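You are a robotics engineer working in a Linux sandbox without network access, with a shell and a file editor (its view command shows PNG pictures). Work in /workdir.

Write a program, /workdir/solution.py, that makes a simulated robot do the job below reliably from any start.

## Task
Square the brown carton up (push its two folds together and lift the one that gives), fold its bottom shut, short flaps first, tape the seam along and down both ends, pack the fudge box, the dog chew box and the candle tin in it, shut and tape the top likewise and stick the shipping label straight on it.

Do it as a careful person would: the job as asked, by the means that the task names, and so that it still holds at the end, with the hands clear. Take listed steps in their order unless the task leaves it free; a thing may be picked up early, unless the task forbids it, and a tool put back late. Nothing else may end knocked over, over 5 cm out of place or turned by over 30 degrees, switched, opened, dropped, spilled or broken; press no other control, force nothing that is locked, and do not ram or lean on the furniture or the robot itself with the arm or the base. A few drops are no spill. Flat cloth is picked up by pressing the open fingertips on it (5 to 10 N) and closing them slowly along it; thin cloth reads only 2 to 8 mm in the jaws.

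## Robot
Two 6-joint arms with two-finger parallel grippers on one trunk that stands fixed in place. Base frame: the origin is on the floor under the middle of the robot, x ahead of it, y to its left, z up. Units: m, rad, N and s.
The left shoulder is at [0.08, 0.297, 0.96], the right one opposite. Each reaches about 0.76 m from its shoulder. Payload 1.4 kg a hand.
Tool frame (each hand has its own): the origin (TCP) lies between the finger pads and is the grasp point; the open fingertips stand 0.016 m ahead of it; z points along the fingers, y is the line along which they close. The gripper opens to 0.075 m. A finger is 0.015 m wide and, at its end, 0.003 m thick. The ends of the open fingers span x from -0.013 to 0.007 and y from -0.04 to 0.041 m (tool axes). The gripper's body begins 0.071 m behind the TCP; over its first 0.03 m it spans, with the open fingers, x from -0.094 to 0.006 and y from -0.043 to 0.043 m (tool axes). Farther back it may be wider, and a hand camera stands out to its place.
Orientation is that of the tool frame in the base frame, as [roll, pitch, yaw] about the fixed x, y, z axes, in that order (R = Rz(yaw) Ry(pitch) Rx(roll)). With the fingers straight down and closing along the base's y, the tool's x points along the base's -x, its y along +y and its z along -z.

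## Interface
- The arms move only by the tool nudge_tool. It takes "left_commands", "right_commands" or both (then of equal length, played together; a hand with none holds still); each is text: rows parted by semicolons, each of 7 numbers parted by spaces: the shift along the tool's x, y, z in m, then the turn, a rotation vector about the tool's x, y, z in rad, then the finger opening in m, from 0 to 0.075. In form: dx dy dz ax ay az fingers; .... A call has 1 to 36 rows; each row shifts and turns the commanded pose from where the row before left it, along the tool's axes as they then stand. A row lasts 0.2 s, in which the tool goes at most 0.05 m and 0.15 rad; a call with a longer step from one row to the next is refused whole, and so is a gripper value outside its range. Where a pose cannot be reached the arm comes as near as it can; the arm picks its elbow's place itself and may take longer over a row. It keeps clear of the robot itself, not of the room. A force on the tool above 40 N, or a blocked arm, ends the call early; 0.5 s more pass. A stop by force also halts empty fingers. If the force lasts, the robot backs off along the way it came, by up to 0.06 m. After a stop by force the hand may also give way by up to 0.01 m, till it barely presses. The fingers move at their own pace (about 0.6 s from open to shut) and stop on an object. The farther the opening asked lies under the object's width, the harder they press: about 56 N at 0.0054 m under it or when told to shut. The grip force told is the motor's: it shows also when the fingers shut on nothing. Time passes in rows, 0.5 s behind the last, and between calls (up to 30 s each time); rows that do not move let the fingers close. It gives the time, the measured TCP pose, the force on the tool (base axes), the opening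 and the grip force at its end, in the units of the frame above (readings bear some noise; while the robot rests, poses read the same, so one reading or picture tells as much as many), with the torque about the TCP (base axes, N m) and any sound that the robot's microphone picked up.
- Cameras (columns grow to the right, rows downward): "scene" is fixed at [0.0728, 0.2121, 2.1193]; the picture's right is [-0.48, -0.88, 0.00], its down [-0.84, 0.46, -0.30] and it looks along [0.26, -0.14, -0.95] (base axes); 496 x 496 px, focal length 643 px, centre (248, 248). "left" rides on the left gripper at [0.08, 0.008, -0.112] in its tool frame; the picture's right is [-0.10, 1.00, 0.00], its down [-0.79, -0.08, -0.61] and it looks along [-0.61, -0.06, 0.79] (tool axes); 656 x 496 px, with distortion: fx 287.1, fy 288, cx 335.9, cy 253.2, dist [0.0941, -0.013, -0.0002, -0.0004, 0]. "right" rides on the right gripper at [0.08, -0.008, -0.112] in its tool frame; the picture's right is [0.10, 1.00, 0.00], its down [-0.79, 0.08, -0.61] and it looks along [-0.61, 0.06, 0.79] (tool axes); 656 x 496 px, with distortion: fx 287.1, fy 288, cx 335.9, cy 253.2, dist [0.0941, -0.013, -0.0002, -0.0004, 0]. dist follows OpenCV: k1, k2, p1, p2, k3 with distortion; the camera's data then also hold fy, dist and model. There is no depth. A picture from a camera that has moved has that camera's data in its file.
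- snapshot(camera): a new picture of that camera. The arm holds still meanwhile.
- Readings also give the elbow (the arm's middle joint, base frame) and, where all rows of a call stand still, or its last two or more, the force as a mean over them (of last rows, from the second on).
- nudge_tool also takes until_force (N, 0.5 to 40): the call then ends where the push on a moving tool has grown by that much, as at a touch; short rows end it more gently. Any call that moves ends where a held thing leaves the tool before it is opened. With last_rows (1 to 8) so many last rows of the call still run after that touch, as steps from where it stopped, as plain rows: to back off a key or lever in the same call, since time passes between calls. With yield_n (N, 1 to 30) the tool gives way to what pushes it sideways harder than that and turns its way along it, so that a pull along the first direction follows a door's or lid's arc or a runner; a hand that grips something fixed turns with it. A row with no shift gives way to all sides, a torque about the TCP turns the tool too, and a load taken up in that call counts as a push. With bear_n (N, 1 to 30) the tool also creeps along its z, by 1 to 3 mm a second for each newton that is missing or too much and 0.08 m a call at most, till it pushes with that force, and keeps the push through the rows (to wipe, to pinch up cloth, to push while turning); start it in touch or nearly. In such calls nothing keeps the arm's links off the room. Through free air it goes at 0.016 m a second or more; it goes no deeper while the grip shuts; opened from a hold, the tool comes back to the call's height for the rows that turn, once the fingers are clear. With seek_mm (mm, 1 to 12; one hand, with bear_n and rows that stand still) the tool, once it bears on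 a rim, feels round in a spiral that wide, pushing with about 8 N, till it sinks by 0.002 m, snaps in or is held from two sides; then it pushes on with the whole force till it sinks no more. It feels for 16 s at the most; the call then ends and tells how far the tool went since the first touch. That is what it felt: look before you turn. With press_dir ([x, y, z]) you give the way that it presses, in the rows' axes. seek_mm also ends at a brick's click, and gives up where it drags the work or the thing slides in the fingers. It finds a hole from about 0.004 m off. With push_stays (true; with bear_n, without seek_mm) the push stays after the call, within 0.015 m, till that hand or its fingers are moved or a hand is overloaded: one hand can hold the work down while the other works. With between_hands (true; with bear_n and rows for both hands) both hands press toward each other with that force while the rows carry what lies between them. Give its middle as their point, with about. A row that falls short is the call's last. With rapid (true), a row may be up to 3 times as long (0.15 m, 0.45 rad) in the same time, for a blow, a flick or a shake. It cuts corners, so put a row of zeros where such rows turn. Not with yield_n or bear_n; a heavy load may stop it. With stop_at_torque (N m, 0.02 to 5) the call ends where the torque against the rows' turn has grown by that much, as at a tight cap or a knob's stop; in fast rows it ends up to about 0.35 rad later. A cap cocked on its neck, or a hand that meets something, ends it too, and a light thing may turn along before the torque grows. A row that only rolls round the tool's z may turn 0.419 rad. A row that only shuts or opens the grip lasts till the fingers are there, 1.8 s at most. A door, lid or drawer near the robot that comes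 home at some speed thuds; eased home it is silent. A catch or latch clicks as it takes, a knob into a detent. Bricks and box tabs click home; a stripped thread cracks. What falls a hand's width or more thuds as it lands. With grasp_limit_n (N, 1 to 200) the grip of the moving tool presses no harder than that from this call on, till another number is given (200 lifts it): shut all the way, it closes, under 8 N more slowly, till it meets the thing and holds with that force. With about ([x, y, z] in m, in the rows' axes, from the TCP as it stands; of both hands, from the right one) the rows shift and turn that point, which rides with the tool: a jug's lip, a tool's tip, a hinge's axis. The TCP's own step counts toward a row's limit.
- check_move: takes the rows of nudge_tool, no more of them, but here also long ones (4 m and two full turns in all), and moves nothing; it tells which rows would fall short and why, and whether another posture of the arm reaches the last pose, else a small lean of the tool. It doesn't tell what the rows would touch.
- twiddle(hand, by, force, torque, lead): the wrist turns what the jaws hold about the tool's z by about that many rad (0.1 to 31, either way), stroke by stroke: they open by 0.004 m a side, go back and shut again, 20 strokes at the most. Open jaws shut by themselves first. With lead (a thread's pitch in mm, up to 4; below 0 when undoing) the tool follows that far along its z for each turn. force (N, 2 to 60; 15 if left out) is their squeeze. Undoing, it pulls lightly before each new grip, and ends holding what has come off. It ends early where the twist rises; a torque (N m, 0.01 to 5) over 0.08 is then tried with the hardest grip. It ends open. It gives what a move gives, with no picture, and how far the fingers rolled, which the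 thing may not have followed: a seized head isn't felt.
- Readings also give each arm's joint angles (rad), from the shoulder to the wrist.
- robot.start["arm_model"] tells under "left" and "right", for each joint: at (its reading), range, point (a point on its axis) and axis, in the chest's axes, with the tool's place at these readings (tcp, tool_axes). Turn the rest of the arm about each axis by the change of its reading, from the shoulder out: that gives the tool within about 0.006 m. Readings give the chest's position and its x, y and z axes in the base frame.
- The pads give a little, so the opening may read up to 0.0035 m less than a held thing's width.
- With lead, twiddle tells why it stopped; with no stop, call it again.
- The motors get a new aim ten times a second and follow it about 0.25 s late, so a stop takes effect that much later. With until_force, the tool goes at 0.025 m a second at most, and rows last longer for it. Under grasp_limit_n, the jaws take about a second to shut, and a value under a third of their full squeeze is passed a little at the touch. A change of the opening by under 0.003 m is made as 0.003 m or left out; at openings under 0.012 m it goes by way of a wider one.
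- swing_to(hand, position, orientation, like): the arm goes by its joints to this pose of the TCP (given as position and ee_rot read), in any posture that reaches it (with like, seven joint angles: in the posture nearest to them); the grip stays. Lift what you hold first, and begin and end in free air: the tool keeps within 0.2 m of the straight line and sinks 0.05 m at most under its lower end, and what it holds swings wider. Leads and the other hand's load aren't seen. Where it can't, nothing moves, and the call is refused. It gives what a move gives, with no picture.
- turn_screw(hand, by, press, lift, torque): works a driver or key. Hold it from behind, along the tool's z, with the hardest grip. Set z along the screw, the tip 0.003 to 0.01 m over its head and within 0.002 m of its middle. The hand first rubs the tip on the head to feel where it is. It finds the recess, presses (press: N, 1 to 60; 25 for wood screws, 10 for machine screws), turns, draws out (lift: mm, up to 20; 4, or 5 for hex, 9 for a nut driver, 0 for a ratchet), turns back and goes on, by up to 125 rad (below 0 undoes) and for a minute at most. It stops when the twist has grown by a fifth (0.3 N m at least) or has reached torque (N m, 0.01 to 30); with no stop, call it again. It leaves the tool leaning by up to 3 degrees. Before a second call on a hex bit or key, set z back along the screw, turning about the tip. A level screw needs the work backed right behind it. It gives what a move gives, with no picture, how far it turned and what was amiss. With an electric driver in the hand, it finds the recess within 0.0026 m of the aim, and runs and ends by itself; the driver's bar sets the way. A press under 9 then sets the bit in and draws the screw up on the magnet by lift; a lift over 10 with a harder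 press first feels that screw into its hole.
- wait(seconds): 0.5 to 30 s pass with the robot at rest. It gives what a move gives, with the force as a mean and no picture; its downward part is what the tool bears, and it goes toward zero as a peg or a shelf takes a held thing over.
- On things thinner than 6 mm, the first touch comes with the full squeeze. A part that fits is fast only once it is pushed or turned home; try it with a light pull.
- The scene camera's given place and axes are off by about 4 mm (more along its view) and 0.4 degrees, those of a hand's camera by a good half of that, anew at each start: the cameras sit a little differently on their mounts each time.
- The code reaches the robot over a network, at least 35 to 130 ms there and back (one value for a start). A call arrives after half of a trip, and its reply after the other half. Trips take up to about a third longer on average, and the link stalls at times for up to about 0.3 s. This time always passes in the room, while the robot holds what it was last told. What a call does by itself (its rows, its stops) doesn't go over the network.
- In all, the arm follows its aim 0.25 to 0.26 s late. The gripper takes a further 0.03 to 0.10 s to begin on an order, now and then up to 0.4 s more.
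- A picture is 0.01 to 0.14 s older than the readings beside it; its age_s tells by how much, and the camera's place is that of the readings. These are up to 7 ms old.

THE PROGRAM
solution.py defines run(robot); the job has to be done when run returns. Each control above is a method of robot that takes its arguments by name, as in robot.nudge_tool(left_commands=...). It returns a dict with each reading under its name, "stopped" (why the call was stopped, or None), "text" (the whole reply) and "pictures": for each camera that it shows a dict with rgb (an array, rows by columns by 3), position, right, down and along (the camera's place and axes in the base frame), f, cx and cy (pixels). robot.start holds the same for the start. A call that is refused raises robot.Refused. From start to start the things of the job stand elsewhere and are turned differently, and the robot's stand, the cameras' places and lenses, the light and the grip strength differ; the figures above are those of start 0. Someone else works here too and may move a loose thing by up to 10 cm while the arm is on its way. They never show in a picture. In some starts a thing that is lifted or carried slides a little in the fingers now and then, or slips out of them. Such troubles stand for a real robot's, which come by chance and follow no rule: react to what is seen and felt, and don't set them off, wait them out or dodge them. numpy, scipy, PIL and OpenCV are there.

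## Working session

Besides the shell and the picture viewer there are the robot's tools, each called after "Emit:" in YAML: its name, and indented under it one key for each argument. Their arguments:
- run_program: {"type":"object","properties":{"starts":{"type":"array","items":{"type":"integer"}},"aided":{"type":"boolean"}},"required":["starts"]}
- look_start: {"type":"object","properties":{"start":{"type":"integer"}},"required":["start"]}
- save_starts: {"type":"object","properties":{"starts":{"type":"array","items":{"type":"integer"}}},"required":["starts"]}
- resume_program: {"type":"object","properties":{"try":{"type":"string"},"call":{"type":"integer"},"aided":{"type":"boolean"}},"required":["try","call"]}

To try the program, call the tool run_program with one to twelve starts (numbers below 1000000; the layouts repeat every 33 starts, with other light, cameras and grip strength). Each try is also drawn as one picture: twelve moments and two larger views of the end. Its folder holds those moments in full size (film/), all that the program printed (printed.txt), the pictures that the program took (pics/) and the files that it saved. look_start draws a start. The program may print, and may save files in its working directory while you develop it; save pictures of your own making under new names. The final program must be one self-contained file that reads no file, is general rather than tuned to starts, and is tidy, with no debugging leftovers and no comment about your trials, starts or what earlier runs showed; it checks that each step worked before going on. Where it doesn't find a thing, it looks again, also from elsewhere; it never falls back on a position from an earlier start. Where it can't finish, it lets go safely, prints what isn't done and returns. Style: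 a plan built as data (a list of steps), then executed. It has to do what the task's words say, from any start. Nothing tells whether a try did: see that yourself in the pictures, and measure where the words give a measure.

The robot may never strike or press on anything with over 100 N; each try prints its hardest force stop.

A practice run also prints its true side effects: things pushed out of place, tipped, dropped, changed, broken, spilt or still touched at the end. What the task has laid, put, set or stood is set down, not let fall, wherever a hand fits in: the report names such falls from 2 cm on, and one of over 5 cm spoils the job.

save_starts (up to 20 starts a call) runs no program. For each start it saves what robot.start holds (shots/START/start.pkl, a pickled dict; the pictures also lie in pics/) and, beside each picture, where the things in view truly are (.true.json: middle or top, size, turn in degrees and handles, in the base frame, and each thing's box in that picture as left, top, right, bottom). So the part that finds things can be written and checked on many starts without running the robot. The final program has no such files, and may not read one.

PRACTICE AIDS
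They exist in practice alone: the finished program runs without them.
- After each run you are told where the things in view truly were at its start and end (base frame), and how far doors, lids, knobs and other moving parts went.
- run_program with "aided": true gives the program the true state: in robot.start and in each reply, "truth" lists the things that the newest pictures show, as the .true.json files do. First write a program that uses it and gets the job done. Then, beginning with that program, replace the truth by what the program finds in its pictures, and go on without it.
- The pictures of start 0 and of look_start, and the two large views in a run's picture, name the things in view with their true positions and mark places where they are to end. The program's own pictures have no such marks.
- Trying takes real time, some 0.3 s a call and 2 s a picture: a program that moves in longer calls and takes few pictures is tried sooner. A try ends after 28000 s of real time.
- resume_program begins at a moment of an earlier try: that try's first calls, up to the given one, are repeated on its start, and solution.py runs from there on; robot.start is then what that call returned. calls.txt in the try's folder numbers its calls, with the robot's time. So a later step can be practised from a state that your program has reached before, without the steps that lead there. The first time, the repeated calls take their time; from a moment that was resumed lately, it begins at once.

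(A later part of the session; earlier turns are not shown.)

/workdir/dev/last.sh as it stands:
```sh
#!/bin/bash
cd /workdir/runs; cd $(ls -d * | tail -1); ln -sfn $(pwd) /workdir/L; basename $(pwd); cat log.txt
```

```bash
cd /workdir; cat src/f_goods.py src/g_tape.py src/h_plan.py
```

```text
from e_carton import *

# ---------------------------------------------------------------- handling the goods and the tape gun

Good = namedtuple("Good", "hand width height lean berth")
GOODS = {FUDGE: Good("left", 0.052, 0.036, -20, (0.036, -0.055)), CHEWS: Good("left", 0.055, 0.04, -20, (-0.036, -0.055)),
         TIN: Good("right", 0.055, 0.04, -30, (0, 0.062))}
ROLLER, MIDDLE = np.array([0.14, -0.048, 0.029]), np.array([0.01, 0, 0.029])
TAPING_GRASP = tip([-0.055, -0.018, 0.005], dipped(X, 78), x=X)
MOVING_GRASPS = [tip([x, -0.018, 0.014], dipped(X, pitch), x=-X) for x in (-0.06, -0.08) for pitch in (90, 78, 66)]


def rolling(y, z, tilt):
    """The tape gun, nose down, with its roller at this place."""
    R = np.array([[0, 0, -1], [-sin(tilt), -cos(tilt), 0], [-cos(tilt), sin(tilt), 0]])
    return pose([0, y, z] - R @ ROLLER, R)


GUN_READY = frame([0.46, -0.36, 29]) @ rolling(0, 0.18, 0)


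def grasp_of(name, heading, lean, offset=0.0):
    """The hand on one of the goods, with its camera toward this heading."""
    R = axes(-UP * cos(lean) + level(heading) * sin(lean), x=level(heading))
    return pose(offset * level(heading) + UP * (GOODS[name].height - 0.006), R)


def grasps_of(name, leans):
    if name == TIN:
        return [grasp_of(name, heading, lean) for lean in leans for heading in range(0, 360, 30)]
    return [grasp_of(name, heading, lean, offset) for lean in leans for heading in (0, 180) for offset in (0.008, 0.022)]


def hand_for(name):
    return GOODS[name].hand if name in GOODS else "right"


def jaws_for(name):
    return min(OPEN, GOODS[name].width + 0.018) if name in GOODS else 0.055


def best_grasp(bench, name, grasps, *places, others=None):
    """The grasp that is best in reach and clear of other things at all these places, or None."""
    others = bench.bodies(name) + bench.carton_body() if others is None else others
    best, rating = None, 0
    for H in grasps:
        poses = [frame(x) @ H for x in places]
        pieces = [np.vstack([p, p + UP * 0.06]) for T in poses for p in hand_pieces(T, jaws_for(name))]
        clear = min(room(pieces, others), 0.012) - 0.002
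        if clear > 0:
            ease = min(bench.rig.arm[hand_for(name)].ease(*poses, *[shifted(T, UP * 0.05) for T in poses]), 0.2) - 0.03
            if ease * clear > rating:
                best, rating = H, ease * clear
            if rating > 0.00169:
                break
    return best


def pick(bench, name, grasps, *also_at):
    """Hovers over a thing till it is seen to lie still there, grips it and gives the grasp."""
    rig, hand = bench.rig, hand_for(name)
    for _ in range(5):
        seen = bench.place(name)
        H = best_grasp(bench, name, grasps, seen, *also_at)
        if H is None:
            raise Trouble("the hand has no room at the " + name)
        hover = shifted(frame(seen) @ H, UP * 0.075)
        bench.travel({hand: jaws_for(name)}, **{hand: hover})
        bench.find(name, hand)
        now = bench.places[name]
        now[2] = seen[2] + wrap(now[2] - seen[2], 360 if name == GUN else 180)
        if np.linalg.norm((now - seen) * [1, 1, 0.001]) < 0.012 and gap(rig.aimed(hand), hover)[0] < 0.03:
            break
    else:
        raise Trouble("the %s does not lie still" % name)
    T = frame(now) @ H
    rig.move(step=0.015, rest=1, **{hand: [shifted(T, UP * 0.045), T]})
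    rig.grip(200 if name == GUN else 15, **{hand: 0})
    bench.held = Held(hand, name, H, bench.places.pop(name))
    check_held(bench)
    return H


def still_held(bench):
    width = GOODS[bench.held.name].width if bench.held.name in GOODS else 0.022
    return width - 0.007 < bench.rig.width(bench.held.hand) < width + 0.005


def check_held(bench):
    if not still_held(bench):
        raise Trouble("the %s is not between the fingers" % bench.held.name)


def loaded(bench, G, force=np.zeros(3)):
    """The pose to aim for so that the held thing rests at G, with this force on the tape gun's roller."""
    hand, name, grasp, _ = bench.held
    return bench.rig.braced(hand, G @ grasp, (carried(G, MIDDLE), -UP * (5 if name == GUN else 1.5)), (carried(G, ROLLER), force))


def set_down(bench, place):
    """Lowers the held thing from just above a place on the board, lets go and looks where it lies."""
    rig, (hand, name, grasp, _) = bench.rig, bench.held
    T = frame(place) @ grasp
    rig.move(step=0.008, rest=1, **{hand: shifted(T, -UP * 0.002)})
    rig.grip(200, **{hand: jaws_for(name)})
    bench.held, bench.places[name] = None, place.copy()
    rig.move(step=0.025, rest=1, **{hand: shifted(T, UP * 0.085)})
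    bench.find(name, hand)
    if np.linalg.norm(bench.places[name][:2] - place[:2]) > 0.02:
        raise Trouble("the %s is not where it was put" % name)


def put_back(bench):
    """Takes the held thing back to where it was picked up."""
    rig, (hand, name, grasp, origin) = bench.rig, bench.held
    G = frame(origin)
    if name == GUN and (rig.at(hand) @ inverse(grasp))[2, 2] < 0.7:
        bench.travel(right=loaded(bench, GUN_READY))
        rig.move(turn=5.7, right=loaded(bench, shifted(G, UP * 0.13)))
    bench.travel(**{hand: loaded(bench, shifted(G, UP * 0.03))})
    set_down(bench, origin)


def way_out(bench):
    """The shortest shift along the board after which the thing just gripped can be lifted freely."""
    own, others = body(bench.held.name, bench.held.origin), bench.bodies() + bench.carton_body()
    shifts = [level(heading) * distance for distance in (0, 0.025, 0.05) for heading in range(0, 360, 45)]
    return max(shifts, key=lambda d: min(room([np.vstack([p + d / 2, p + d]) for p in own], others), 0.003) +
               min(room([np.vstack([p + d, p + d + UP * 0.1]) for p in own], others), 0.006))


def carry(bench, name, grasps, target):
    """Lifts a thing just clear of the others, and sets it down at another place on the board."""
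    rig, hand = bench.rig, hand_for(name)
    H = pick(bench, name, grasps, target)
    start, end, out = frame(bench.held.origin) @ H, frame(target) @ H, way_out(bench)
    swept = [np.vstack([p + out, q]) for p, q in zip(bench.load(hand, start), bench.load(hand, end))]
    passed = [p[:, 2].max() - BOARD for p in bench.bodies() + bench.carton_body() if room(swept, [p]) < 0.01]
    height = UP * (max(passed, default=0) + 0.02)
    rig.move(step=0.015, turn=4.6, rest=1, **{hand: [shifted(start, UP * 0.008), shifted(start, out + UP * 0.008),
                                                     shifted(start, out + height), shifted(end, height)]})
    check_held(bench)
    set_down(bench, target)


def on_board(bench, pieces, overhang):
    corners = carried(inverse(frame(bench.board)), np.vstack(pieces))
    return (np.abs(corners[:, :2]) < np.array([0.185, 0.46]) + overhang).all()


def places_near(bench, x, headings):
    """Places all over the board, the nearest to x first."""
    grid = itertools.product(np.arange(-0.16, 0.17, 0.02), np.arange(-0.44, 0.45, 0.02))
    spots = [carried(frame(bench.board), [a, b, 0])[:2] for a, b in grid]
    places = [np.r_[spot, heading] for spot in spots for heading in headings(spot)]
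    return sorted(places, key=lambda p: np.linalg.norm((p - x) * [1, 1, 0.0007]))


def set_aside(bench, name, needed):
    """Moves one of the goods to the nearest place that is not needed and from which it can be packed."""
    here, grasps = bench.places[name], grasps_of(name, (0, -20, 20, 35))
    grasps = [H for H in grasps if best_grasp(bench, name, [H], here) is not None]
    taken = needed + bench.bodies(name) + bench.carton_body()
    for x in places_near(bench, here, lambda _: [here[2]] if name == TIN else here[2] + np.arange(-90, 91, 30)):
        pieces = body(name, x)
        if grasps and on_board(bench, pieces, 0) and room(pieces, taken) > 0.018 \
                and best_grasp(bench, name, grasps_of(name, [GOODS[name].lean]), x) is not None \
                and best_grasp(bench, name, grasps, x) is not None:
            return carry(bench, name, grasps, x)
    raise Trouble("there is no free place for the " + name)


def gun_berth(bench, home):
    """The nearest place where the tape gun lies so that the wrist can take it for taping."""
    shoulder = bench.rig.arm["right"].points[0]
    busy = [carried(frame(work_spot(bench.board, purpose)), drum(0, 0, 0.19, (0, 0.2))) for purpose in ("taping", "folding")]
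    for x in places_near(bench, home, lambda spot: [heading_of(spot - shoulder[:2]) + 68]):
        pieces = body(GUN, x)
        if on_board(bench, pieces[1:], 0.01) and room(pieces, busy) > 0.01 \
                and best_grasp(bench, GUN, [TAPING_GRASP], x, others=[]) is not None \
                and best_grasp(bench, GUN, MOVING_GRASPS, x, home, others=[]) is not None:
            return x
    raise Trouble("the tape gun is out of reach")


def flat_target(bench):
    """Where the flat carton has to lie for squaring: where it is, if the hands can work there."""
    feeder, middle = body(LABEL, bench.place(LABEL)), bench.board + [-0.03, -0.01, 0]
    for x, leeway in ((bench.carton, 0.003), (middle, 0.02)):
        left = hand_pieces(frame(under_wall(x)) @ stop_finger(0.13, -0.002, 38), 0)
        if abs(x[2]) < 16 and x[0] < bench.board[0] + 0.04 and room(left, feeder) > leeway:
            return x
    return middle + [0, -0.025, 0]


def make_room(bench):
    """Moves goods out of the way of the work, and slides the flat carton to where it can be squared."""
    for _ in range(7):
        flat = flat_target(bench)
        C, W = frame(under_wall(flat)), frame(work_spot(bench.board, "squaring") + UP * flat[2])
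        needed = [np.vstack(FLAT(x)["brown"]) for x in np.linspace(bench.carton, flat, 7)]
        needed += hand_pieces(C @ stop_finger(0.13, -0.002, 38), 0) + hand_pieces(C @ fold_finger(0.43, 0), 0)
        needed += hand_pieces(W @ stop_finger(0.125, 0.009, 55), 0)
        needed += [np.vstack([carried(T, box((-0.137, 0.137), (-0.15, 0.125), (0, 0.1))) for T in (C, W)])]
        needed += [carried(frame(work_spot(bench.board, purpose)), drum(0, 0, 0.16, (0, 0.2)))
                   for purpose in ("folding", "taping", "packing")]
        berth = gun_berth(bench, bench.place(GUN))
        needed += body(GUN, berth) + hand_pieces(frame(berth) @ TAPING_GRASP, jaws_for(GUN))
        in_way = [name for name in GOODS if room(body(name, bench.place(name)), needed) < 0.006]
        if in_way:
            free = [name for name in in_way if best_grasp(bench, name, grasps_of(name, (0, -20, 20)), bench.places[name]) is not None]
            set_aside(bench, (free + in_way)[0], needed)
        elif flat is not bench.carton:
            drag(bench, flat)
            bench.find_carton()
        else:
            return
    raise Trouble("things stay in the way")


def pack(bench, name):
    """Takes one of the goods and sets it down in its berth on the carton's floor."""
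    rig, good = bench.rig, GOODS[name]
    hand, grasps = good.hand, grasps_of(name, [good.lean])
    bench.park(*[h for h in HANDS if h != hand])
    if name not in bench.places and is_packed(bench, name):
        return
    if best_grasp(bench, name, grasps, bench.place(name)) is None:
        set_aside(bench, name, [])
    H = pick(bench, name, grasps)
    start, out = frame(bench.held.origin) @ H, way_out(bench)
    C = frame(bench.carton, 0.008) @ pose([0, 0, 0], rot(UP, SIDE[hand] * 90 - heading_of(H[:3, 0])))
    across, along = good.berth

    def inside(x, y, z, load=1.5):
        T = shifted(C, rot(UP, bench.carton[2]) @ [x, y, z]) @ H
        return rig.braced(hand, T, (T[:3, 3], -UP * load))
    entry = along + SIDE[hand] * 0.008
    rig.move(step=0.02, **{hand: [shifted(start, UP * 0.008), shifted(start, out + UP * 0.008), shifted(start, out + UP * 0.05)]})
    check_held(bench)
    rig.move(rest=1, **{hand: [shifted(start, out + UP * 0.225), inside(0, entry, 0.22)]})
    check_held(bench)
    rig.move(step=0.02, rest=1, **{hand: [inside(0, entry, 0.12), inside(across / 3.6, entry, 0.065)]})
    rig.move(step=0.012, rest=1, **{hand: [inside(across, along, 0.05), inside(across, along, 0.01), inside(across, along, -0.006, 0)]})
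    check_held(bench)
    bench.held = None
    rig.grip(200, **{hand: good.width + 0.008})
    rig.move(step=0.02, **{hand: [inside(0.95 * across, along, 0.04, 0), inside(0, entry, 0.08, 0), inside(0, entry, 0.22, 0)]})
    if not is_packed(bench, name):
        raise Trouble("the %s is not in the carton" % name)


def is_packed(bench, name):
    """Looks into the carton, and tells whether the thing lies there below the rim."""
    hand, C = GOODS[name].hand, frame(bench.carton)
    bench.watch([hand], carried(C, [0, GOODS[name].berth[1], 0.04]), (-0.02, 0.1, 0.36))
    view, = bench.look(hand)
    inner = view.cover([carried(C, box((-0.083, 0.083), (-0.118, 0.118), (0.008, 0.05)))])
    return np.sum(inner * view.free * (view.like(THINGS[name].colour) > 0)) > 250
from f_goods import *

# ---------------------------------------------------------------- taping and labelling
# A stage of the tape gun's way: its speed (m a row), and points with the roller's place along the seam and
# above the top, the gun's tilt, and the force of the carton on the roller along the seam and upward.

TAPE_ON = [(0.02, [(-0.17, -0.043, -20, 0, 0)]),
           (0.008, [(-0.135, -0.043, -20, 0, 0), (-0.135, -0.043, -20, -5, 0)]),
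           (0.008, [(-0.135, -0.029, -20, -5, 0)]),
           (0.008, [(-0.135, -0.015, -18, -5, 0)]),
           (0.008, [(-0.135, -0.003, -15, -5, 0)]),
           (0.008, [(-0.131, 0.008, -10, -3, 1)]),
           (0.006, [(-0.122, 0.0125, -5, -1, 3), (-0.11, 0.0125, 0, 0, 5)]),
           (0.008, [(-0.05, 0.0125, 5, 0, 5)])]
TAPE_OFF = [(0.008, [(0.03, 0.0125, 15, -0.5, 5), (0.08, 0.0125, 38, -0.5, 5)]),
            (0.007, [(0.11, 0.0125, 44, 0, 5)]),
            (0.005, [(0.122, 0.0125, 48, 0, 4), (0.14, 0.01, 52, 0, 2.5)]),
            (0.008, [(0.14, -0.008, 52, 0, 0), (0.135, -0.012, 52, 5, 0)]),
            (0.008, [(0.135, -0.025, 52, 5, 0)]),
            (0.008, [(0.135, -0.045, 52, 5, 0)]),
            (0.008, [(0.135, -0.045, 36, 4, 0)]),
            (0.015, [(0.145, -0.045, 34, 0, 0), (0.17, -0.04, 30, 0, 0), (0.19, 0, 20, 0, 0), (0.17, 0.06, 10, 0, 0)]),
            (0.025, [(0, 0.06, 0, 0, 0), (-0.2, 0.05, -5, 0, 0)])]


def ready_gun(bench):
    """Turns the tape gun on the board so that it can be taken for taping."""
    if bench.gun_home is None:
        bench.gun_home = bench.place(GUN).copy()
    if best_grasp(bench, GUN, [TAPING_GRASP], bench.place(GUN)) is None:
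        carry(bench, GUN, MOVING_GRASPS, gun_berth(bench, bench.gun_home))


def take_gun(bench):
    """Lifts the tape gun, turns it nose down and looks how it sits in the fingers."""
    rig = bench.rig
    H = pick(bench, GUN, [TAPING_GRASP])
    rig.move(step=0.02, right=shifted(rig.aimed("right"), UP * 0.15))
    rig.move(turn=5.7, rest=3, right=loaded(bench, GUN_READY))
    check_held(bench)
    views, T = bench.look("right", "scene"), rig.at("right")

    def shape(x):
        return {"red": [carried(T @ twist(x) @ inverse(H), piece) for piece in THINGS[GUN].pieces]}
    x = climb(views, shape, np.zeros(6), [0.004, 0, 0.004, 0, 0.05, 0])
    fit = refine(views, shape, x, [0.006, 0.001, 0.004, 0.01, 0.1, 0.01], mean=np.zeros(6))
    bench.held = bench.held._replace(grasp=H @ inverse(twist(fit.x)))
    if fit.support < WELL_SEEN or abs(fit.x[4]) > 0.35:
        raise Trouble("the tape gun sits askew in the fingers")


def return_gun(bench):
    carry(bench, GUN, MOVING_GRASPS, bench.gun_home)


def hold_shut(bench):
    """Presses both long flaps down with the open left fingers, one on each."""
    rig, C = bench.rig, frame(bench.carton, bench.shape.hinge + 0.002)

    def hand(height, force):
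        return rig.pushing("left", C @ tip([0, 0.07, height], dipped(-Y, 62), x=Y), -UP * force)
    bench.travel({"left": OPEN}, left=hand(0.11, 0))
    rig.move(rest=1, left=hand(0.075, 0))
    rig.move(step=0.015, left=[hand(0.04, 2), hand(0.025, 6)])
    rig.move(step=0.008, rest=2, jaws={"left": 0.055}, left=hand(0, 16))
    if rig.fingertips("left")[2] > C[2, 3] + 0.012:
        raise Trouble("the long flaps do not go flat")
    bench.carton[4:] = 90, 86, 90, 86
    bench.find_carton(["right"], steps=(0.008, 0.008, 4, 0, 0, 0, 0, 0))


def tape_seam(bench):
    """Rolls one strip up the right end, along the seam and down the left end, while the left hand steadies."""
    rig = bench.rig
    slide(bench, "taping")
    ready_gun(bench)
    hold_shut(bench)
    take_gun(bench)
    C = frame(bench.carton, bench.shape.hinge + 0.002)

    beside = tip(carried(C, [0.062, 0.05, 0]), dipped(level(-100), 33), x=level(80))

    def gun(y, z, tilt, along, up):
        return loaded(bench, C @ rolling(y, z, tilt), C[:3, :3] @ [0, along, up])

    def steadying(along):
        return rig.pushing("left", beside, C[:3, :3] @ [0, 0.7 * max(along, 0), -14])
    for speed, points in TAPE_ON:
        rig.move(step=speed, rest=1, right=[gun(*point) for point in points])
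    rig.move(left=[shifted(rig.at("left"), UP * 0.03), shifted(beside, UP * 0.04)])
    rig.move(step=0.012, rest=1, jaws={"left": 0}, left=steadying(0))
    for speed, points in TAPE_OFF:
        rig.move(step=speed, rest=1, right=[gun(*point) for point in points], left=[steadying(point[3]) for point in points])
    rig.move(step=0.02, left=[rig.at("left"), shifted(rig.at("left"), UP * 0.06)])
    put_back(bench)
    bench.carton[4:] = 90
    covered = tape_cover(bench, bench.find_carton(steps=(0.008, 0.008, 4, 0, 0, 10, 0, 10)))
    if min(covered) < 0.75:
        raise Trouble("the tape covers only %s of right end, seam and left end" % np.round(covered, 2))


def tape_cover(bench, views):
    """The shares of the right end's top 3 cm, the seam and the left end's top 3 cm that show tape."""
    C = frame(bench.carton, bench.shape.hinge + 0.002)
    down = np.outer(np.linspace(-0.03, -0.004, 8), UP)
    stretches = [(down - HALF_LENGTH * Y, -Y), (np.outer(np.linspace(-0.115, 0.115, 40), Y), UP), (down + HALF_LENGTH * Y, Y)]
    shares = []
    for points, normal in stretches:
        votes = np.zeros(len(points))
        for view in views:
            facing = unit(carried(inverse(C), view.place[:3, 3]) - points.mean(0)) @ normal
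            pixels = view.project(carried(C, points[:, None] + np.outer([-0.06, -0.012, 0.012, 0.06], X)))
            depth = view.read(view.tint.sum(axis=2), pixels)
            taped = depth[:, 1:3].max(axis=1) > 1.3 * depth[:, [0, 3]].mean(axis=1)
            votes += (facing > 0.2) * facing * view.read(view.free, pixels).all(axis=1) * np.where(taped, 1, -1)
        shares.append(np.mean(votes[votes != 0] > 0) if votes.any() else 0.0)
    return shares


def stick_label(bench):
    """Peels the label off by its free end, lays it along the far flap and presses it on."""
    rig = bench.rig
    bench.park("right")
    bench.find(LABEL)
    F = frame(bench.places[LABEL], 0.075)
    T = tip([-0.041, 0, -0.003], dipped(X, 18), y=-UP)
    ready = F @ shifted(T, [-0.035, 0, 0.008])
    bench.travel({"left": 0.03}, left=F @ shifted(T, [-0.06, 0, 0.1]))
    rig.move(rest=1, left=ready)
    rig.settle("left", ready)
    corrected = rig.settle("left", ready)
    rig.move(step=0.01, rest=1, left=corrected(F @ T))
    rig.grip(200, left=0)
    rig.move(step=0.005, rest=1, left=corrected(F @ shifted(T, [-0.005, 0, 0.015])))
    rig.move(step=0.012, left=[corrected(F @ shifted(T, d)) for d in ([-0.03, 0, 0.06], [-0.05, 0, 0.13])])
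    M = frame(bench.carton, UPRIGHT + 0.0025) @ pose([0.04, 0, 0])

    def laying(height):
        return M @ tip([0, np.sqrt(0.098 ** 2 - min(height, 0.056) ** 2) - 0.057, height + 0.003], dipped(-Y, 18), y=-UP)

    def presser(x, y, height, force=0.0):
        return rig.pushing("right", tip(carried(M, [x, y, height]), dipped(Y, 60), x=-Y), -UP * force)
    rig.move(rest=1, left=[shifted(laying(0.12), 0.03 * M[:3, 1]), laying(0.075)])
    corrected = rig.settle("left", laying(0.075))
    for heights in ((0.056, 0.045, 0.03), (0.015, 0)):
        rig.move(step=0.006, rest=1, left=[corrected(laying(height)) for height in heights])
    bench.travel({"right": 0}, right=presser(0, -0.02, 0.03))
    rig.move(step=0.008, rest=1, right=presser(0, -0.02, 0, 6))
    rig.grip(left=0.012)
    rig.move(step=0.008, left=[shifted(rig.aimed("left"), M[:3, :3] @ d) for d in ([0, 0.03, 0.006], [0, 0.08, 0.03])])
    bench.park("left")
    last = 0, -0.02
    for spot in [(-0.02, -0.04), (0.02, -0.04), (0.02, 0), (-0.02, 0), (-0.02, 0.04), (0.02, 0.04)]:
        rig.move(step=0.015, rest=1, right=[presser(*last, 0.012), presser(*spot, 0.012), presser(*spot, 0, 6)])
        last = spot
    rig.move(step=0.02, right=presser(*last, 0.06))
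    check_label(bench, M)


def check_label(bench, M):
    def shape(x):
        return {"white": [carried(frame(x, UPRIGHT + 0.003 - 0.075), LABEL_FACE)]}
    views = bench.find_carton(steps=(0.008, 0.008, 4, 0, 0, 0, 0, 0))
    x = climb(views, shape, np.r_[M[:2, 3], bench.carton[2] + 90], [0.01, 0.01, 6])
    fit = refine(views, shape, x, [0.02, 0.02, 10])
    if fit.support < WELL_SEEN or abs(wrap(fit.x[2] - bench.carton[2], 90)) > 6:
        raise Trouble("the label does not lie straight on the carton")
from g_tape import *

# ---------------------------------------------------------------- the plan

Step = namedtuple("Step", "words action arguments", defaults=[()])
TRIES = 3
PLAN = [Step("calibrate and find the things", Bench.survey),
        Step("make room", make_room),
        Step("square the carton up", square_up),
        Step("set the walls square", true_up),
        Step("stand the carton bottom up", stand_up),
        Step("fold the short bottom flaps", fold_short_flaps),
        Step("fold the long bottom flaps", fold_long_flaps),
        Step("press them flat", press_long_flaps),
        Step("turn the carton for taping", slide, ["taping"]),
        Step("tape the bottom", tape_seam),
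        Step("turn the carton back", slide, ["turning"]),
        Step("turn the carton over", turn_over),
        Step("pack the fudge box", pack, [FUDGE]),
        Step("pack the dog chew box", pack, [CHEWS]),
        Step("pack the candle tin", pack, [TIN]),
        Step("fold the short top flaps", fold_short_flaps),
        Step("fold the long top flaps", fold_long_flaps),
        Step("press them flat", press_long_flaps),
        Step("turn the carton for taping", slide, ["taping"]),
        Step("tape the top", tape_seam),
        Step("put the tape gun back", return_gun),
        Step("stick the label on", stick_label),
        Step("clear the hands", Bench.park, HANDS)]


def let_go(bench):
    """Sets down whatever the hands hold, and takes them clear of the work."""
    rig, resting, bench.resting = bench.rig, bench.resting, None
    if resting:
        rig.move(step=0.015, rest=1, **{h: shifted(rig.aimed(h), UP * min(0, z - rig.fingertips(h)[2])) for h, z in resting.items()})
    holding = [bench.held.hand] if bench.held and still_held(bench) else []
    bench.held = bench.held if holding else None
    ways = {h: [rig.at(h), shifted(rig.at(h), 0.04 * (UP - rig.at(h)[:3, 2]))] for h in HANDS if h not in holding}
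    rig.move(step=0.015, jaws={h: min(OPEN, rig.width(h) + 0.015) for h in ways}, grasp_limit=200, **ways)
    bench.park(*ways)
    if holding:
        put_back(bench)
        bench.park(*holding)
    rig.anchor(*HANDS)


def attempt(bench, action, *arguments):
    """Gives what went wrong in the action, or None."""
    try:
        action(bench, *arguments)
    except (Trouble, bench.rig.robot.Refused) as trouble:
        return str(trouble)
    return None


def perform(bench, step):
    """Does one step; if it goes wrong, lets go, looks at the carton again and tries anew."""
    for _ in range(TRIES):
        problem = attempt(bench, step.action, *step.arguments)
        if not problem:
            break
        any(attempt(bench, let_go) is None for _ in range(TRIES))
        if step is not PLAN[0] and attempt(bench, Bench.find_carton):
            break
    return problem


def run(robot):
    bench = Bench(robot)
    for index, step in enumerate(PLAN):
        problem = perform(bench, step)
        if problem:
            print("Stopped, since %s. Not done: %s." % (problem, "; ".join(s.words for s in PLAN[index:])))
            return
    print("The carton is packed, taped and labelled.")
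```

Emit:
resume_program:
  try: "089_start7"
  call: 49
  aided: true

```text
start 7: the program ran to its end; ended at 108 s after 10 calls; force stops 0; side effects: parcel board is still touched; parcel right is still touched; parcel left is still touched; picture: runs/090_start7/film.png
truly, at the start (base frame, m): brown carton middle [0.525, 0.045, 0.75], turned -90.0 degrees; fudge box middle [0.41, 0.29, 0.766], turned -86.0 degrees; brown carton inside top [0.48, 0.045, 0.836], turned -90.0 degrees; dog chew box middle [0.496, 0.324, 0.768], turned 79.0 degrees; candle tin middle [0.395, -0.283, 0.768], turned 96.0 degrees; shipping label middle [0.645, 0.31, 0.823], turned -90.0 degrees; brown carton back bottom flap middle [0.431, -0.125, 0.76], turned to 0.0 degrees (shut 90.0, open 0.0); brown carton left bottom flap middle [0.435, 0.08, 0.757], turned to 0.0 degrees (shut 90.0, open 0.0); brown carton right bottom flap middle [0.435, -0.16, 0.753], turned to -0.0 degrees (shut 90.0, open 0.0); brown carton front bottom flap middle [0.431, 0.045, 0.75], turned to 0.0 degrees (shut 90.0, open 0.0); brown carton left wall middle [0.525, 0.08, 0.757], turned to 2.0 degrees (shut 90.0, open 0.0); brown carton back wall middle [0.525, -0.125, 0.76], turned to 178.0 degrees (shut 90.0, open 0.0); grey packing board middle [0.55, -0.04, 0.744], turned -90.0 degrees; brown carton left top flap middle [0.615, 0.08, 0.757], turned to 0.0 degrees (shut 90.0, open 0.0); label feeder middle [0.671, 0.31, 0.785], turned -90.0 degrees; brown carton front top flap middle [0.619, 0.045, 0.75], turned to 0.0 degrees (shut 90.0, open 0.0)
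truly, at the end (base frame, m): brown carton middle [0.528, 0.046, 0.751], turned -92.0 degrees; fudge box middle [0.41, 0.29, 0.766], turned -86.0 degrees; dog chew box middle [0.512, 0.334, 0.768], turned 78.0 degrees; candle tin middle [0.41, -0.319, 0.768], turned 96.0 degrees; shipping label middle [0.645, 0.31, 0.823], turned -90.0 degrees; brown carton left wall middle [0.532, 0.172, 0.839], turned to 93.5 degrees (shut 90.0, open 0.0); brown carton right wall middle [0.524, -0.071, 0.837], turned to 93.5 degrees (shut 90.0, open 0.0); brown carton left bottom flap middle [0.442, 0.175, 0.839], turned to 0.0 degrees (shut 90.0, open 0.0); brown carton right bottom flap middle [0.434, -0.068, 0.837], turned to -0.0 degrees (shut 90.0, open 0.0); brown carton left top flap middle [0.622, 0.169, 0.839], turned to 0.0 degrees (shut 90.0, open 0.0); brown carton back wall middle [0.528, 0.055, 0.925], turned to 86.5 degrees (shut 90.0, open 0.0); brown carton right top flap middle [0.613, -0.075, 0.837], turned to -0.0 degrees (shut 90.0, open 0.0); brown carton back bottom flap middle [0.434, 0.058, 0.924], turned to 0.0 degrees (shut 90.0, open 0.0); brown carton front bottom flap middle [0.434, 0.049, 0.752], turned to 0.9 degrees (shut 90.0, open 0.0); brown carton back top flap middle [0.621, 0.052, 0.925], turned to 0.0 degrees (shut 90.0, open 0.0); brown carton front top flap middle [0.622, 0.042, 0.752], turned to 0.0 degrees (shut 90.0, open 0.0)
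truly, parts that move: brown carton back bottom flap turns from 90 (shut) to 0 (open) degrees: 0 at the start, 0 to 0 on the way, 0 at the end; brown carton left bottom flap turns from 90 (shut) to 0 (open) degrees: 0 at the start, 0 to 0 on the way, 0 at the end; brown carton right bottom flap turns from 90 (shut) to 0 (open) degrees: -0 at the start, -0 to -0 on the way, -0 at the end; brown carton front bottom flap turns from 90 (shut) to 0 (open) degrees: 0 at the start, 0 to 0.9 on the way, 0.9 at the end; brown carton left wall turns from 90 (shut) to 0 (open) degrees: 2 at the start, 2 to 93.5 on the way, 93.5 at the end; brown carton back wall turns from 90 (shut) to 0 (open) degrees: 178 at the start, 86.5 to 178 on the way, 86.5 at the end; brown carton left top flap turns from 90 (shut) to 0 (open) degrees: 0 at the start, 0 to 0 on the way, 0 at the end; brown carton front top flap turns from 90 (shut) to 0 (open) degrees: 0 at the start, 0 to 0 on the way, 0 at the end
```

```bash
cd /workdir; dev/last.sh | cut -c1-260; cat dev/wrap.py; cat dev/mk.sh
```

```text
090_start7
== 2 x
   50 travel C[525,45,750 y-90 t0] G[539,-416,777 y10 t0] L[645,310,823 y-90 t0] Fu[410,290,766 y-86 t0] Do[512,334,768 y78 t0] Ti[410,-319,768 y96 t0] bb=0 fb=0 lb=0 rb=0 bt=0 ft=0 lt=0 W=2 |l e2,1,2 w0 z838 |r e0,-1,4 w0 z840
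   51 exp |l e4,0,5 w0 z751 |r e0,-1,4 w0 z750
   52 exp C[525,47,750 y-90 t0] |l e6,17,5 w0 z751 |r e0,-19,4 w0 z750
   53 exp C[529,61,806 y-89 t28] |r e9,-20,4 w0 z945
   54 exp C[534,61,806 y-88 t28] |l e5,17,5 w0 z751 |r e20,-36,12 w0 z943
[-2.2, 7.4, 4.9] [-5.5, -9.5, 0.5] ['-2,-1,0,1,1,0', '-2,-2,0,-2,6,-2'] [19, 44]
   55 exp C[539,61,805 y-86 t28] |l e5,17,5 w0 z751 |r e31,-51,20 w0 z941
[-1.5, 6.3, 4.6] [2.9, -9.4, 3.2] ['-2,-1,0,2,1,0', '-4,-1,-2,-3,9,-3'] [19, 66]
   56 exp C[541,61,805 y-86 t27] |l e5,18,5 w0 z751 |r e37,-69,24 w0 z940
[-0.7, 6.1, 5.3] [-1.5, -13.3, 4.9] ['-2,-1,0,2,1,0', '-5,-1,-2,-2,12,-4'] [19, 86]
   57 exp C[541,63,807 y-85 t29] |l e6,18,5 w0 z751 |r e39,-86,32 w0 z948
[-1.1, 6.5, 4.9] [1.3, -16.2, 8.7] ['-2,-1,0,1,1,0', '-6,-2,-4,0,15,-4'] [19, 104]
   58 exp C[540,62,805 y-86 t28] |l e6,18,5 w0 z751 |r e33,-108,28 w0 z937
[-1.7, 7.0, 6.5] [2.0, -18.1, 6.3] ['-2,-1,0,1,1,0', '-7,-2,-2,2,17,-5'] [20, 121]
   59 exp C[529,46,751 y-92 t1] fb=1 |l e6,18,5 w0 z751 |r e-1,-10,8 w0 z915
[-1.3, 6.8, 7.0] [-0.7, -0.1, 0.3] ['-2,-1,0,1,1,0', '0,1,-3,3,4,-1'] [20, 14]
   59 END t108 cpu0

# ================= dev wrapper
import pickle, glob, traceback, time
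_log = open('log.txt', 'w')
def log(*a): print(*a, file=_log, flush=True)
def ints(v, k=1): return ','.join('%d' % round(x) for x in np.asarray(v, float) * k)
TRUTH, CK, LOOKS, PICS, DEV = {}, {}, [], {}, dict(G=np.eye(4), prev={}, B=None, pending=[])
class Proxy:
    def __init__(s, robot): s.r, s.Refused, s.start, s.n = robot, robot.Refused, dict(robot.start), 0
    def __getattr__(s, name):
        f = getattr(s.r, name)
        def call(**kw):
            s.n += 1; r = f(**kw)
            for t in r.get('truth') or []: TRUTH[t['name']] = t
            if name == 'snapshot':
                p = r['pictures'][kw['camera']]; cv2.imwrite('%03d%s.png' % (s.n, kw['camera'][0]), p['rgb'][..., ::-1])
                PICS[s.n] = {k: v for k, v in p.items() if k != 'rgb'}
            elif r.get('heard') and (VERBOSE or 'rip' not in str(r['heard'])): log('   heard', s.n, str(r['heard'])[:60])
            return r
        return call
def dump(b):
    r = b.rig
    return copy.deepcopy(dict(model={h: vars(a) for h, a in r.model.items()}, arm={h: vars(a) for h, a in r.arm.items()}, carm={h: vars(a) for h, a in b.calibration.arm.items()}, mount=b.calibration.mount,
        rig={k: v for k, v in vars(r).items() if k not in ('robot', 'reply', 'model', 'arm')}, shape='flat' if b.shape is FLAT else 'lying' if b.shape is lying else b.shape.hinge,
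        bench={k: v for k, v in vars(b).items() if k not in ('rig', 'calibration', 'shape')}, n=r.robot.n, truth=TRUTH, G=DEV['G']))
def restore(b, d):
    def arms(D):
        out = {h: Arm.__new__(Arm) for h in D}
        for h in D: vars(out[h]).update(D[h])
        return out
    b.rig.model, b.rig.arm = arms(d['model']), arms(d['arm']); b.calibration = Calibration(b.rig.model); b.calibration.arm = arms(d['carm']); b.calibration.mount = d['mount']
    vars(b.rig).update(d['rig']); vars(b).update(copy.deepcopy(d['bench'])); b.shape = {'flat': FLAT, 'lying': lying}.get(d['shape']) or Standing(d['shape'])
    b.rig.robot.n = d['n']; TRUTH.update(d['truth']); DEV['G'] = d['G']
def mapped(p, h):
    return np.r_[carried(DEV['G'], p)[:2], h + heading_of(DEV['G'][:3, 0])]
def true_carton(shape):
    t = TRUTH.get('brown carton')
    if not t: return None
    c, u = np.array(t['centre']), level(t['yaw']); fw = np.cross(UP, u); now = lambda n: TRUTH.get('brown carton ' + n, {}).get('now', np.nan); W = now('right wall')
    if shape is FLAT: return mapped(c + u * .085, t['yaw'] + 90)
    if shape is lying: return np.r_[mapped(c, t['yaw'] + 90), W]
    inv = shape.hinge == INVERTED; end = ' bottom flap' if inv else ' top flap'
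    return np.r_[mapped(c + (u * cos(W) + fw * sin(W)) * .085 * (1 if inv else -1), t['yaw'] + 90), W if inv else 180 - W, [now(n + end) for n in (('left', 'front', 'right', 'back') if inv else ('left', 'back', 'right', 'front'))]]
def scaled(x): return ints(np.nan_to_num(np.asarray(x) * np.r_[1000, 1000, np.ones(len(x) - 2)], nan=999))
def wrapm(cls, name):
    def deco(f):
        old = getattr(cls, name); setattr(cls, name, lambda self, *a, **k: f(old, self, *a, **k))
    return deco
@wrapm(Bench, 'shoot')
def _(old, b, cam):
    s = old(b, cam); s.view.meta = dict(n=b.rig.robot.n, cam=cam, joints=s.joints, widths=s.widths, pic=PICS[b.rig.robot.n]); return s
_refine = refine
def refine(views, *a, **k):
    DEV['fit'] = f = _refine(views, *a, **k); return f
def record(b, kind, views, arg):
    LOOKS.append(dict(kind=kind, arg=arg, state=dump(b), views=[v.meta for v in views])); pickle.dump(LOOKS, open('looks.pkl', 'wb'))
@wrapm(Bench, 'fit_carton')
def _(old, b, views, *a):
    record(b, 'carton', views, a); ok = old(b, views, *a); f = DEV['fit']; t = true_carton(b.shape)
    log('  #%d carton%s' % (len(LOOKS) - 1, '' if ok else ' FAIL'), scaled(f.x), 's%.2f d%.1f' % (f.support, doubt(f) * 1000), *(['err', scaled(f.x - t)] if t is not None else [])); return ok
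@wrapm(Bench, 'spot')
def _(old, b, name, views, *a):
    record(b, 'thing', views, name); ok = old(b, name, views, *a); f = DEV['fit']; t = TRUTH.get('red tape gun' if name == GUN else name); e = []
    if t: e = f.x - mapped(t['centre'], t['yaw'] + 90 * (name == LABEL)); e[2] = wrap(e[2], 180) * (name != TIN); e = ['err', scaled(e)]
    log('  #%d %s%s' % (len(LOOKS) - 1, name[:3], '' if ok else ' FAIL'), scaled(f.x), 's%.2f d%.1f' % (f.support, doubt(f) * 1000), *e); return ok
@wrapm(Calibration, 'solve')
def _(old, c, S, carton, board):
    out = old(c, S, carton, board); DEV['G'] = np.eye(4); t = true_carton(FLAT)
    if t is not None: DEV['G'] = frame(out[0]) @ inverse(frame(t))
    log('  calib', scaled(out[0]), scaled(out[1]), 'mis', ints(out[2]), 'sup', ints([s.fit.support for s in S], 10), 'gauge', t is not None and scaled(out[0] - t)); return out
def state(b, tag):
    def changed(key, text):
        if DEV['prev'].get(key) == text: return ''
        DEV['prev'][key] = text; return ' ' + key + text
    s = '   %d %s' % (b.rig.robot.n, tag)
    for key, n in (('C', 'brown carton'), ('G', 'red tape gun'), ('L', LABEL), ('Fu', FUDGE), ('Do', CHEWS), ('Ti', TIN)):
        c = TRUTH.get(n)
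        if c: s += changed(key, '[%s y%.0f t%s]' % (ints(c['centre'], 1000), c.get('yaw'), c.get('tilt')))
    for n, t in sorted(TRUTH.items(), key=lambda a: a[0].split()[::-1]):
        if 'now' in t and 'back wall' not in n and 'left wall' not in n:
            w = n.split()[2:]; s += changed(''.join(x[0] for x in w[:2]) if len(w) == 3 else 'W', '=%d' % round(t['now']))
    return s
def roller(b):
    t = TRUTH.get('red tape gun'); x = true_carton(b.shape)
    if not t or not b.held: return ''
    C = inverse(frame(x, b.shape.hinge + .002)) @ DEV['G']; c, h = carried(C, t['centre']), carried(C, t['handles'][0]); d = c - h
    th = np.degrees(np.arctan2(-d[1], -d[2])) - 10.1; R = rolling(0, 0, th)[:3, :3]; yaw = np.degrees(np.arctan2(d[0], np.hypot(d[1], d[2])))
    p = c + R @ (ROLLER * [1, 1, 0]) + X * d[0] * 1.45
    G = inverse(frame(b.carton, b.shape.hinge + .002)) @ b.rig.at('right') @ inverse(b.held.grasp)
    return ' true(%s th%.0f) mine(%s th%.0f)' % (ints(p, 1000), th, ints(carried(G, ROLLER), 1000), np.degrees(np.arctan2(-G[1, 0], -G[2, 0])))
@wrapm(Rig, 'move')
def _(old, r, *a, **k):
    try: old(r, *a, **k)
    finally:
        if DEV['step'] in VERBOSE or 'all' in VERBOSE:
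            f = [f for f in traceback.extract_stack() if f.name not in ('_', '<lambda>', 'grip', 'settle')][-1]; s = state(DEV['B'], f.name[:6])
            for h in HANDS:
                if h in k: s += ' |%s e%s w%.0f' % (h[0], ints(r.at(h)[:3, 3] - r.aimed(h)[:3, 3], 1000), r.width(h) * 1000) + ' z%.0f' % (r.fingertips(h)[2] * 1000)
            log(s.split(' G[')[0].split(' |')[0] + roller(DEV['B']) + ' |' + ' |'.join(s.split(' |')[1:]) if f.name == 'tape_seam' else s)
def spy(name, show):
    old = globals()[name]
    def f(*a, **k):
        out = old(*a, **k); log('  ' + name, show(out, *a)); return out
    globals()[name] = f
spy('tape_cover', lambda o, b, v: (record(b, 'tape', v, None), np.round(o, 2))[1])
spy('carry', lambda o, b, n, g, t: n + ' ' + scaled(t))
spy('take_gun', lambda o, b: ints(DEV['fit'].x, 1000) + ' s%.2f' % DEV['fit'].support)
spy('check_label', lambda o, b, *a: scaled(DEV['fit'].x) + ' s%.2f' % DEV['fit'].support)
_Trouble_init = Trouble.__init__
def _ti(s, m): log('  TROUBLE', str(m)[:230]); _Trouble_init(s, m)
Trouble.__init__ = _ti
_perform, _Bench, _run = perform, Bench.__init__, run
def _init(b, robot):
    if RESUME:
        s0 = pickle.load(open('/workdir/shots/0/start.pkl', 'rb')); robot.start['arm_model'] = s0['arm_model']; robot.start['chest position'] = s0['chest position']
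    _Bench(b, robot); DEV['B'] = b
    for t in robot.start.get('truth') or []: TRUTH[t['name']] = t
    if RESUME: restore(b, pickle.load(open(glob.glob('/workdir/runs/%s*/ck.pkl' % RESUME)[0], 'rb'))[FIRST - 1])
Bench.__init__ = _init
class Done(Exception): pass
def perform(b, step):
    k = DEV['k'] = DEV.get('k', -1) + 1; DEV['step'] = k
    if k < FIRST: return None
    if k > LAST: raise Done()
    t0 = time.process_time(); log('== %d %s' % (k, step.words)); out = _perform(b, step)
    log(state(b, 'END t%.0f cpu%.0f' % (b.rig.reply['clock'], time.process_time() - t0)))
    CK[k] = dump(b); pickle.dump(CK, open('ck.pkl', 'wb')); return out
def run(robot):
    try: _run(Proxy(robot))
    except Done: pass
    except Exception: log(traceback.format_exc()[-900:])
#!/bin/bash
# mk.sh final | mk.sh RUN|- FIRST LAST "[verbose steps]" [extra.py]
cd /workdir
python3 - "$@" <<'P'
import sys,glob,re,pickle
src=''
for f in sorted(glob.glob('src/*.py')):
    t=re.sub(r'^from \w+ import \*\n\s*','',open(f).read()); src+=('\n\n' if src else '')+t
a=sys.argv[1:]
if a[0]!='final':
    src+='\nRESUME,FIRST,LAST,VERBOSE=%r,%s,%s,%s\n'%(None if a[0]=='-' else a[0],a[1],a[2],a[3] if len(a)>3 else '[]')+open('dev/wrap.py').read()
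    if len(a)>4: src+=open(a[4]).read()
    if a[0]!='-':
        d=glob.glob('runs/%s*'%a[0])[0]; print(d[5:],'call',pickle.load(open(d+'/ck.pkl','rb'))[int(a[1])-1]['n'])
open('solution.py','w').write(src); compile(src,'s','exec'); print(src.count('\n'),'lines')
P
```

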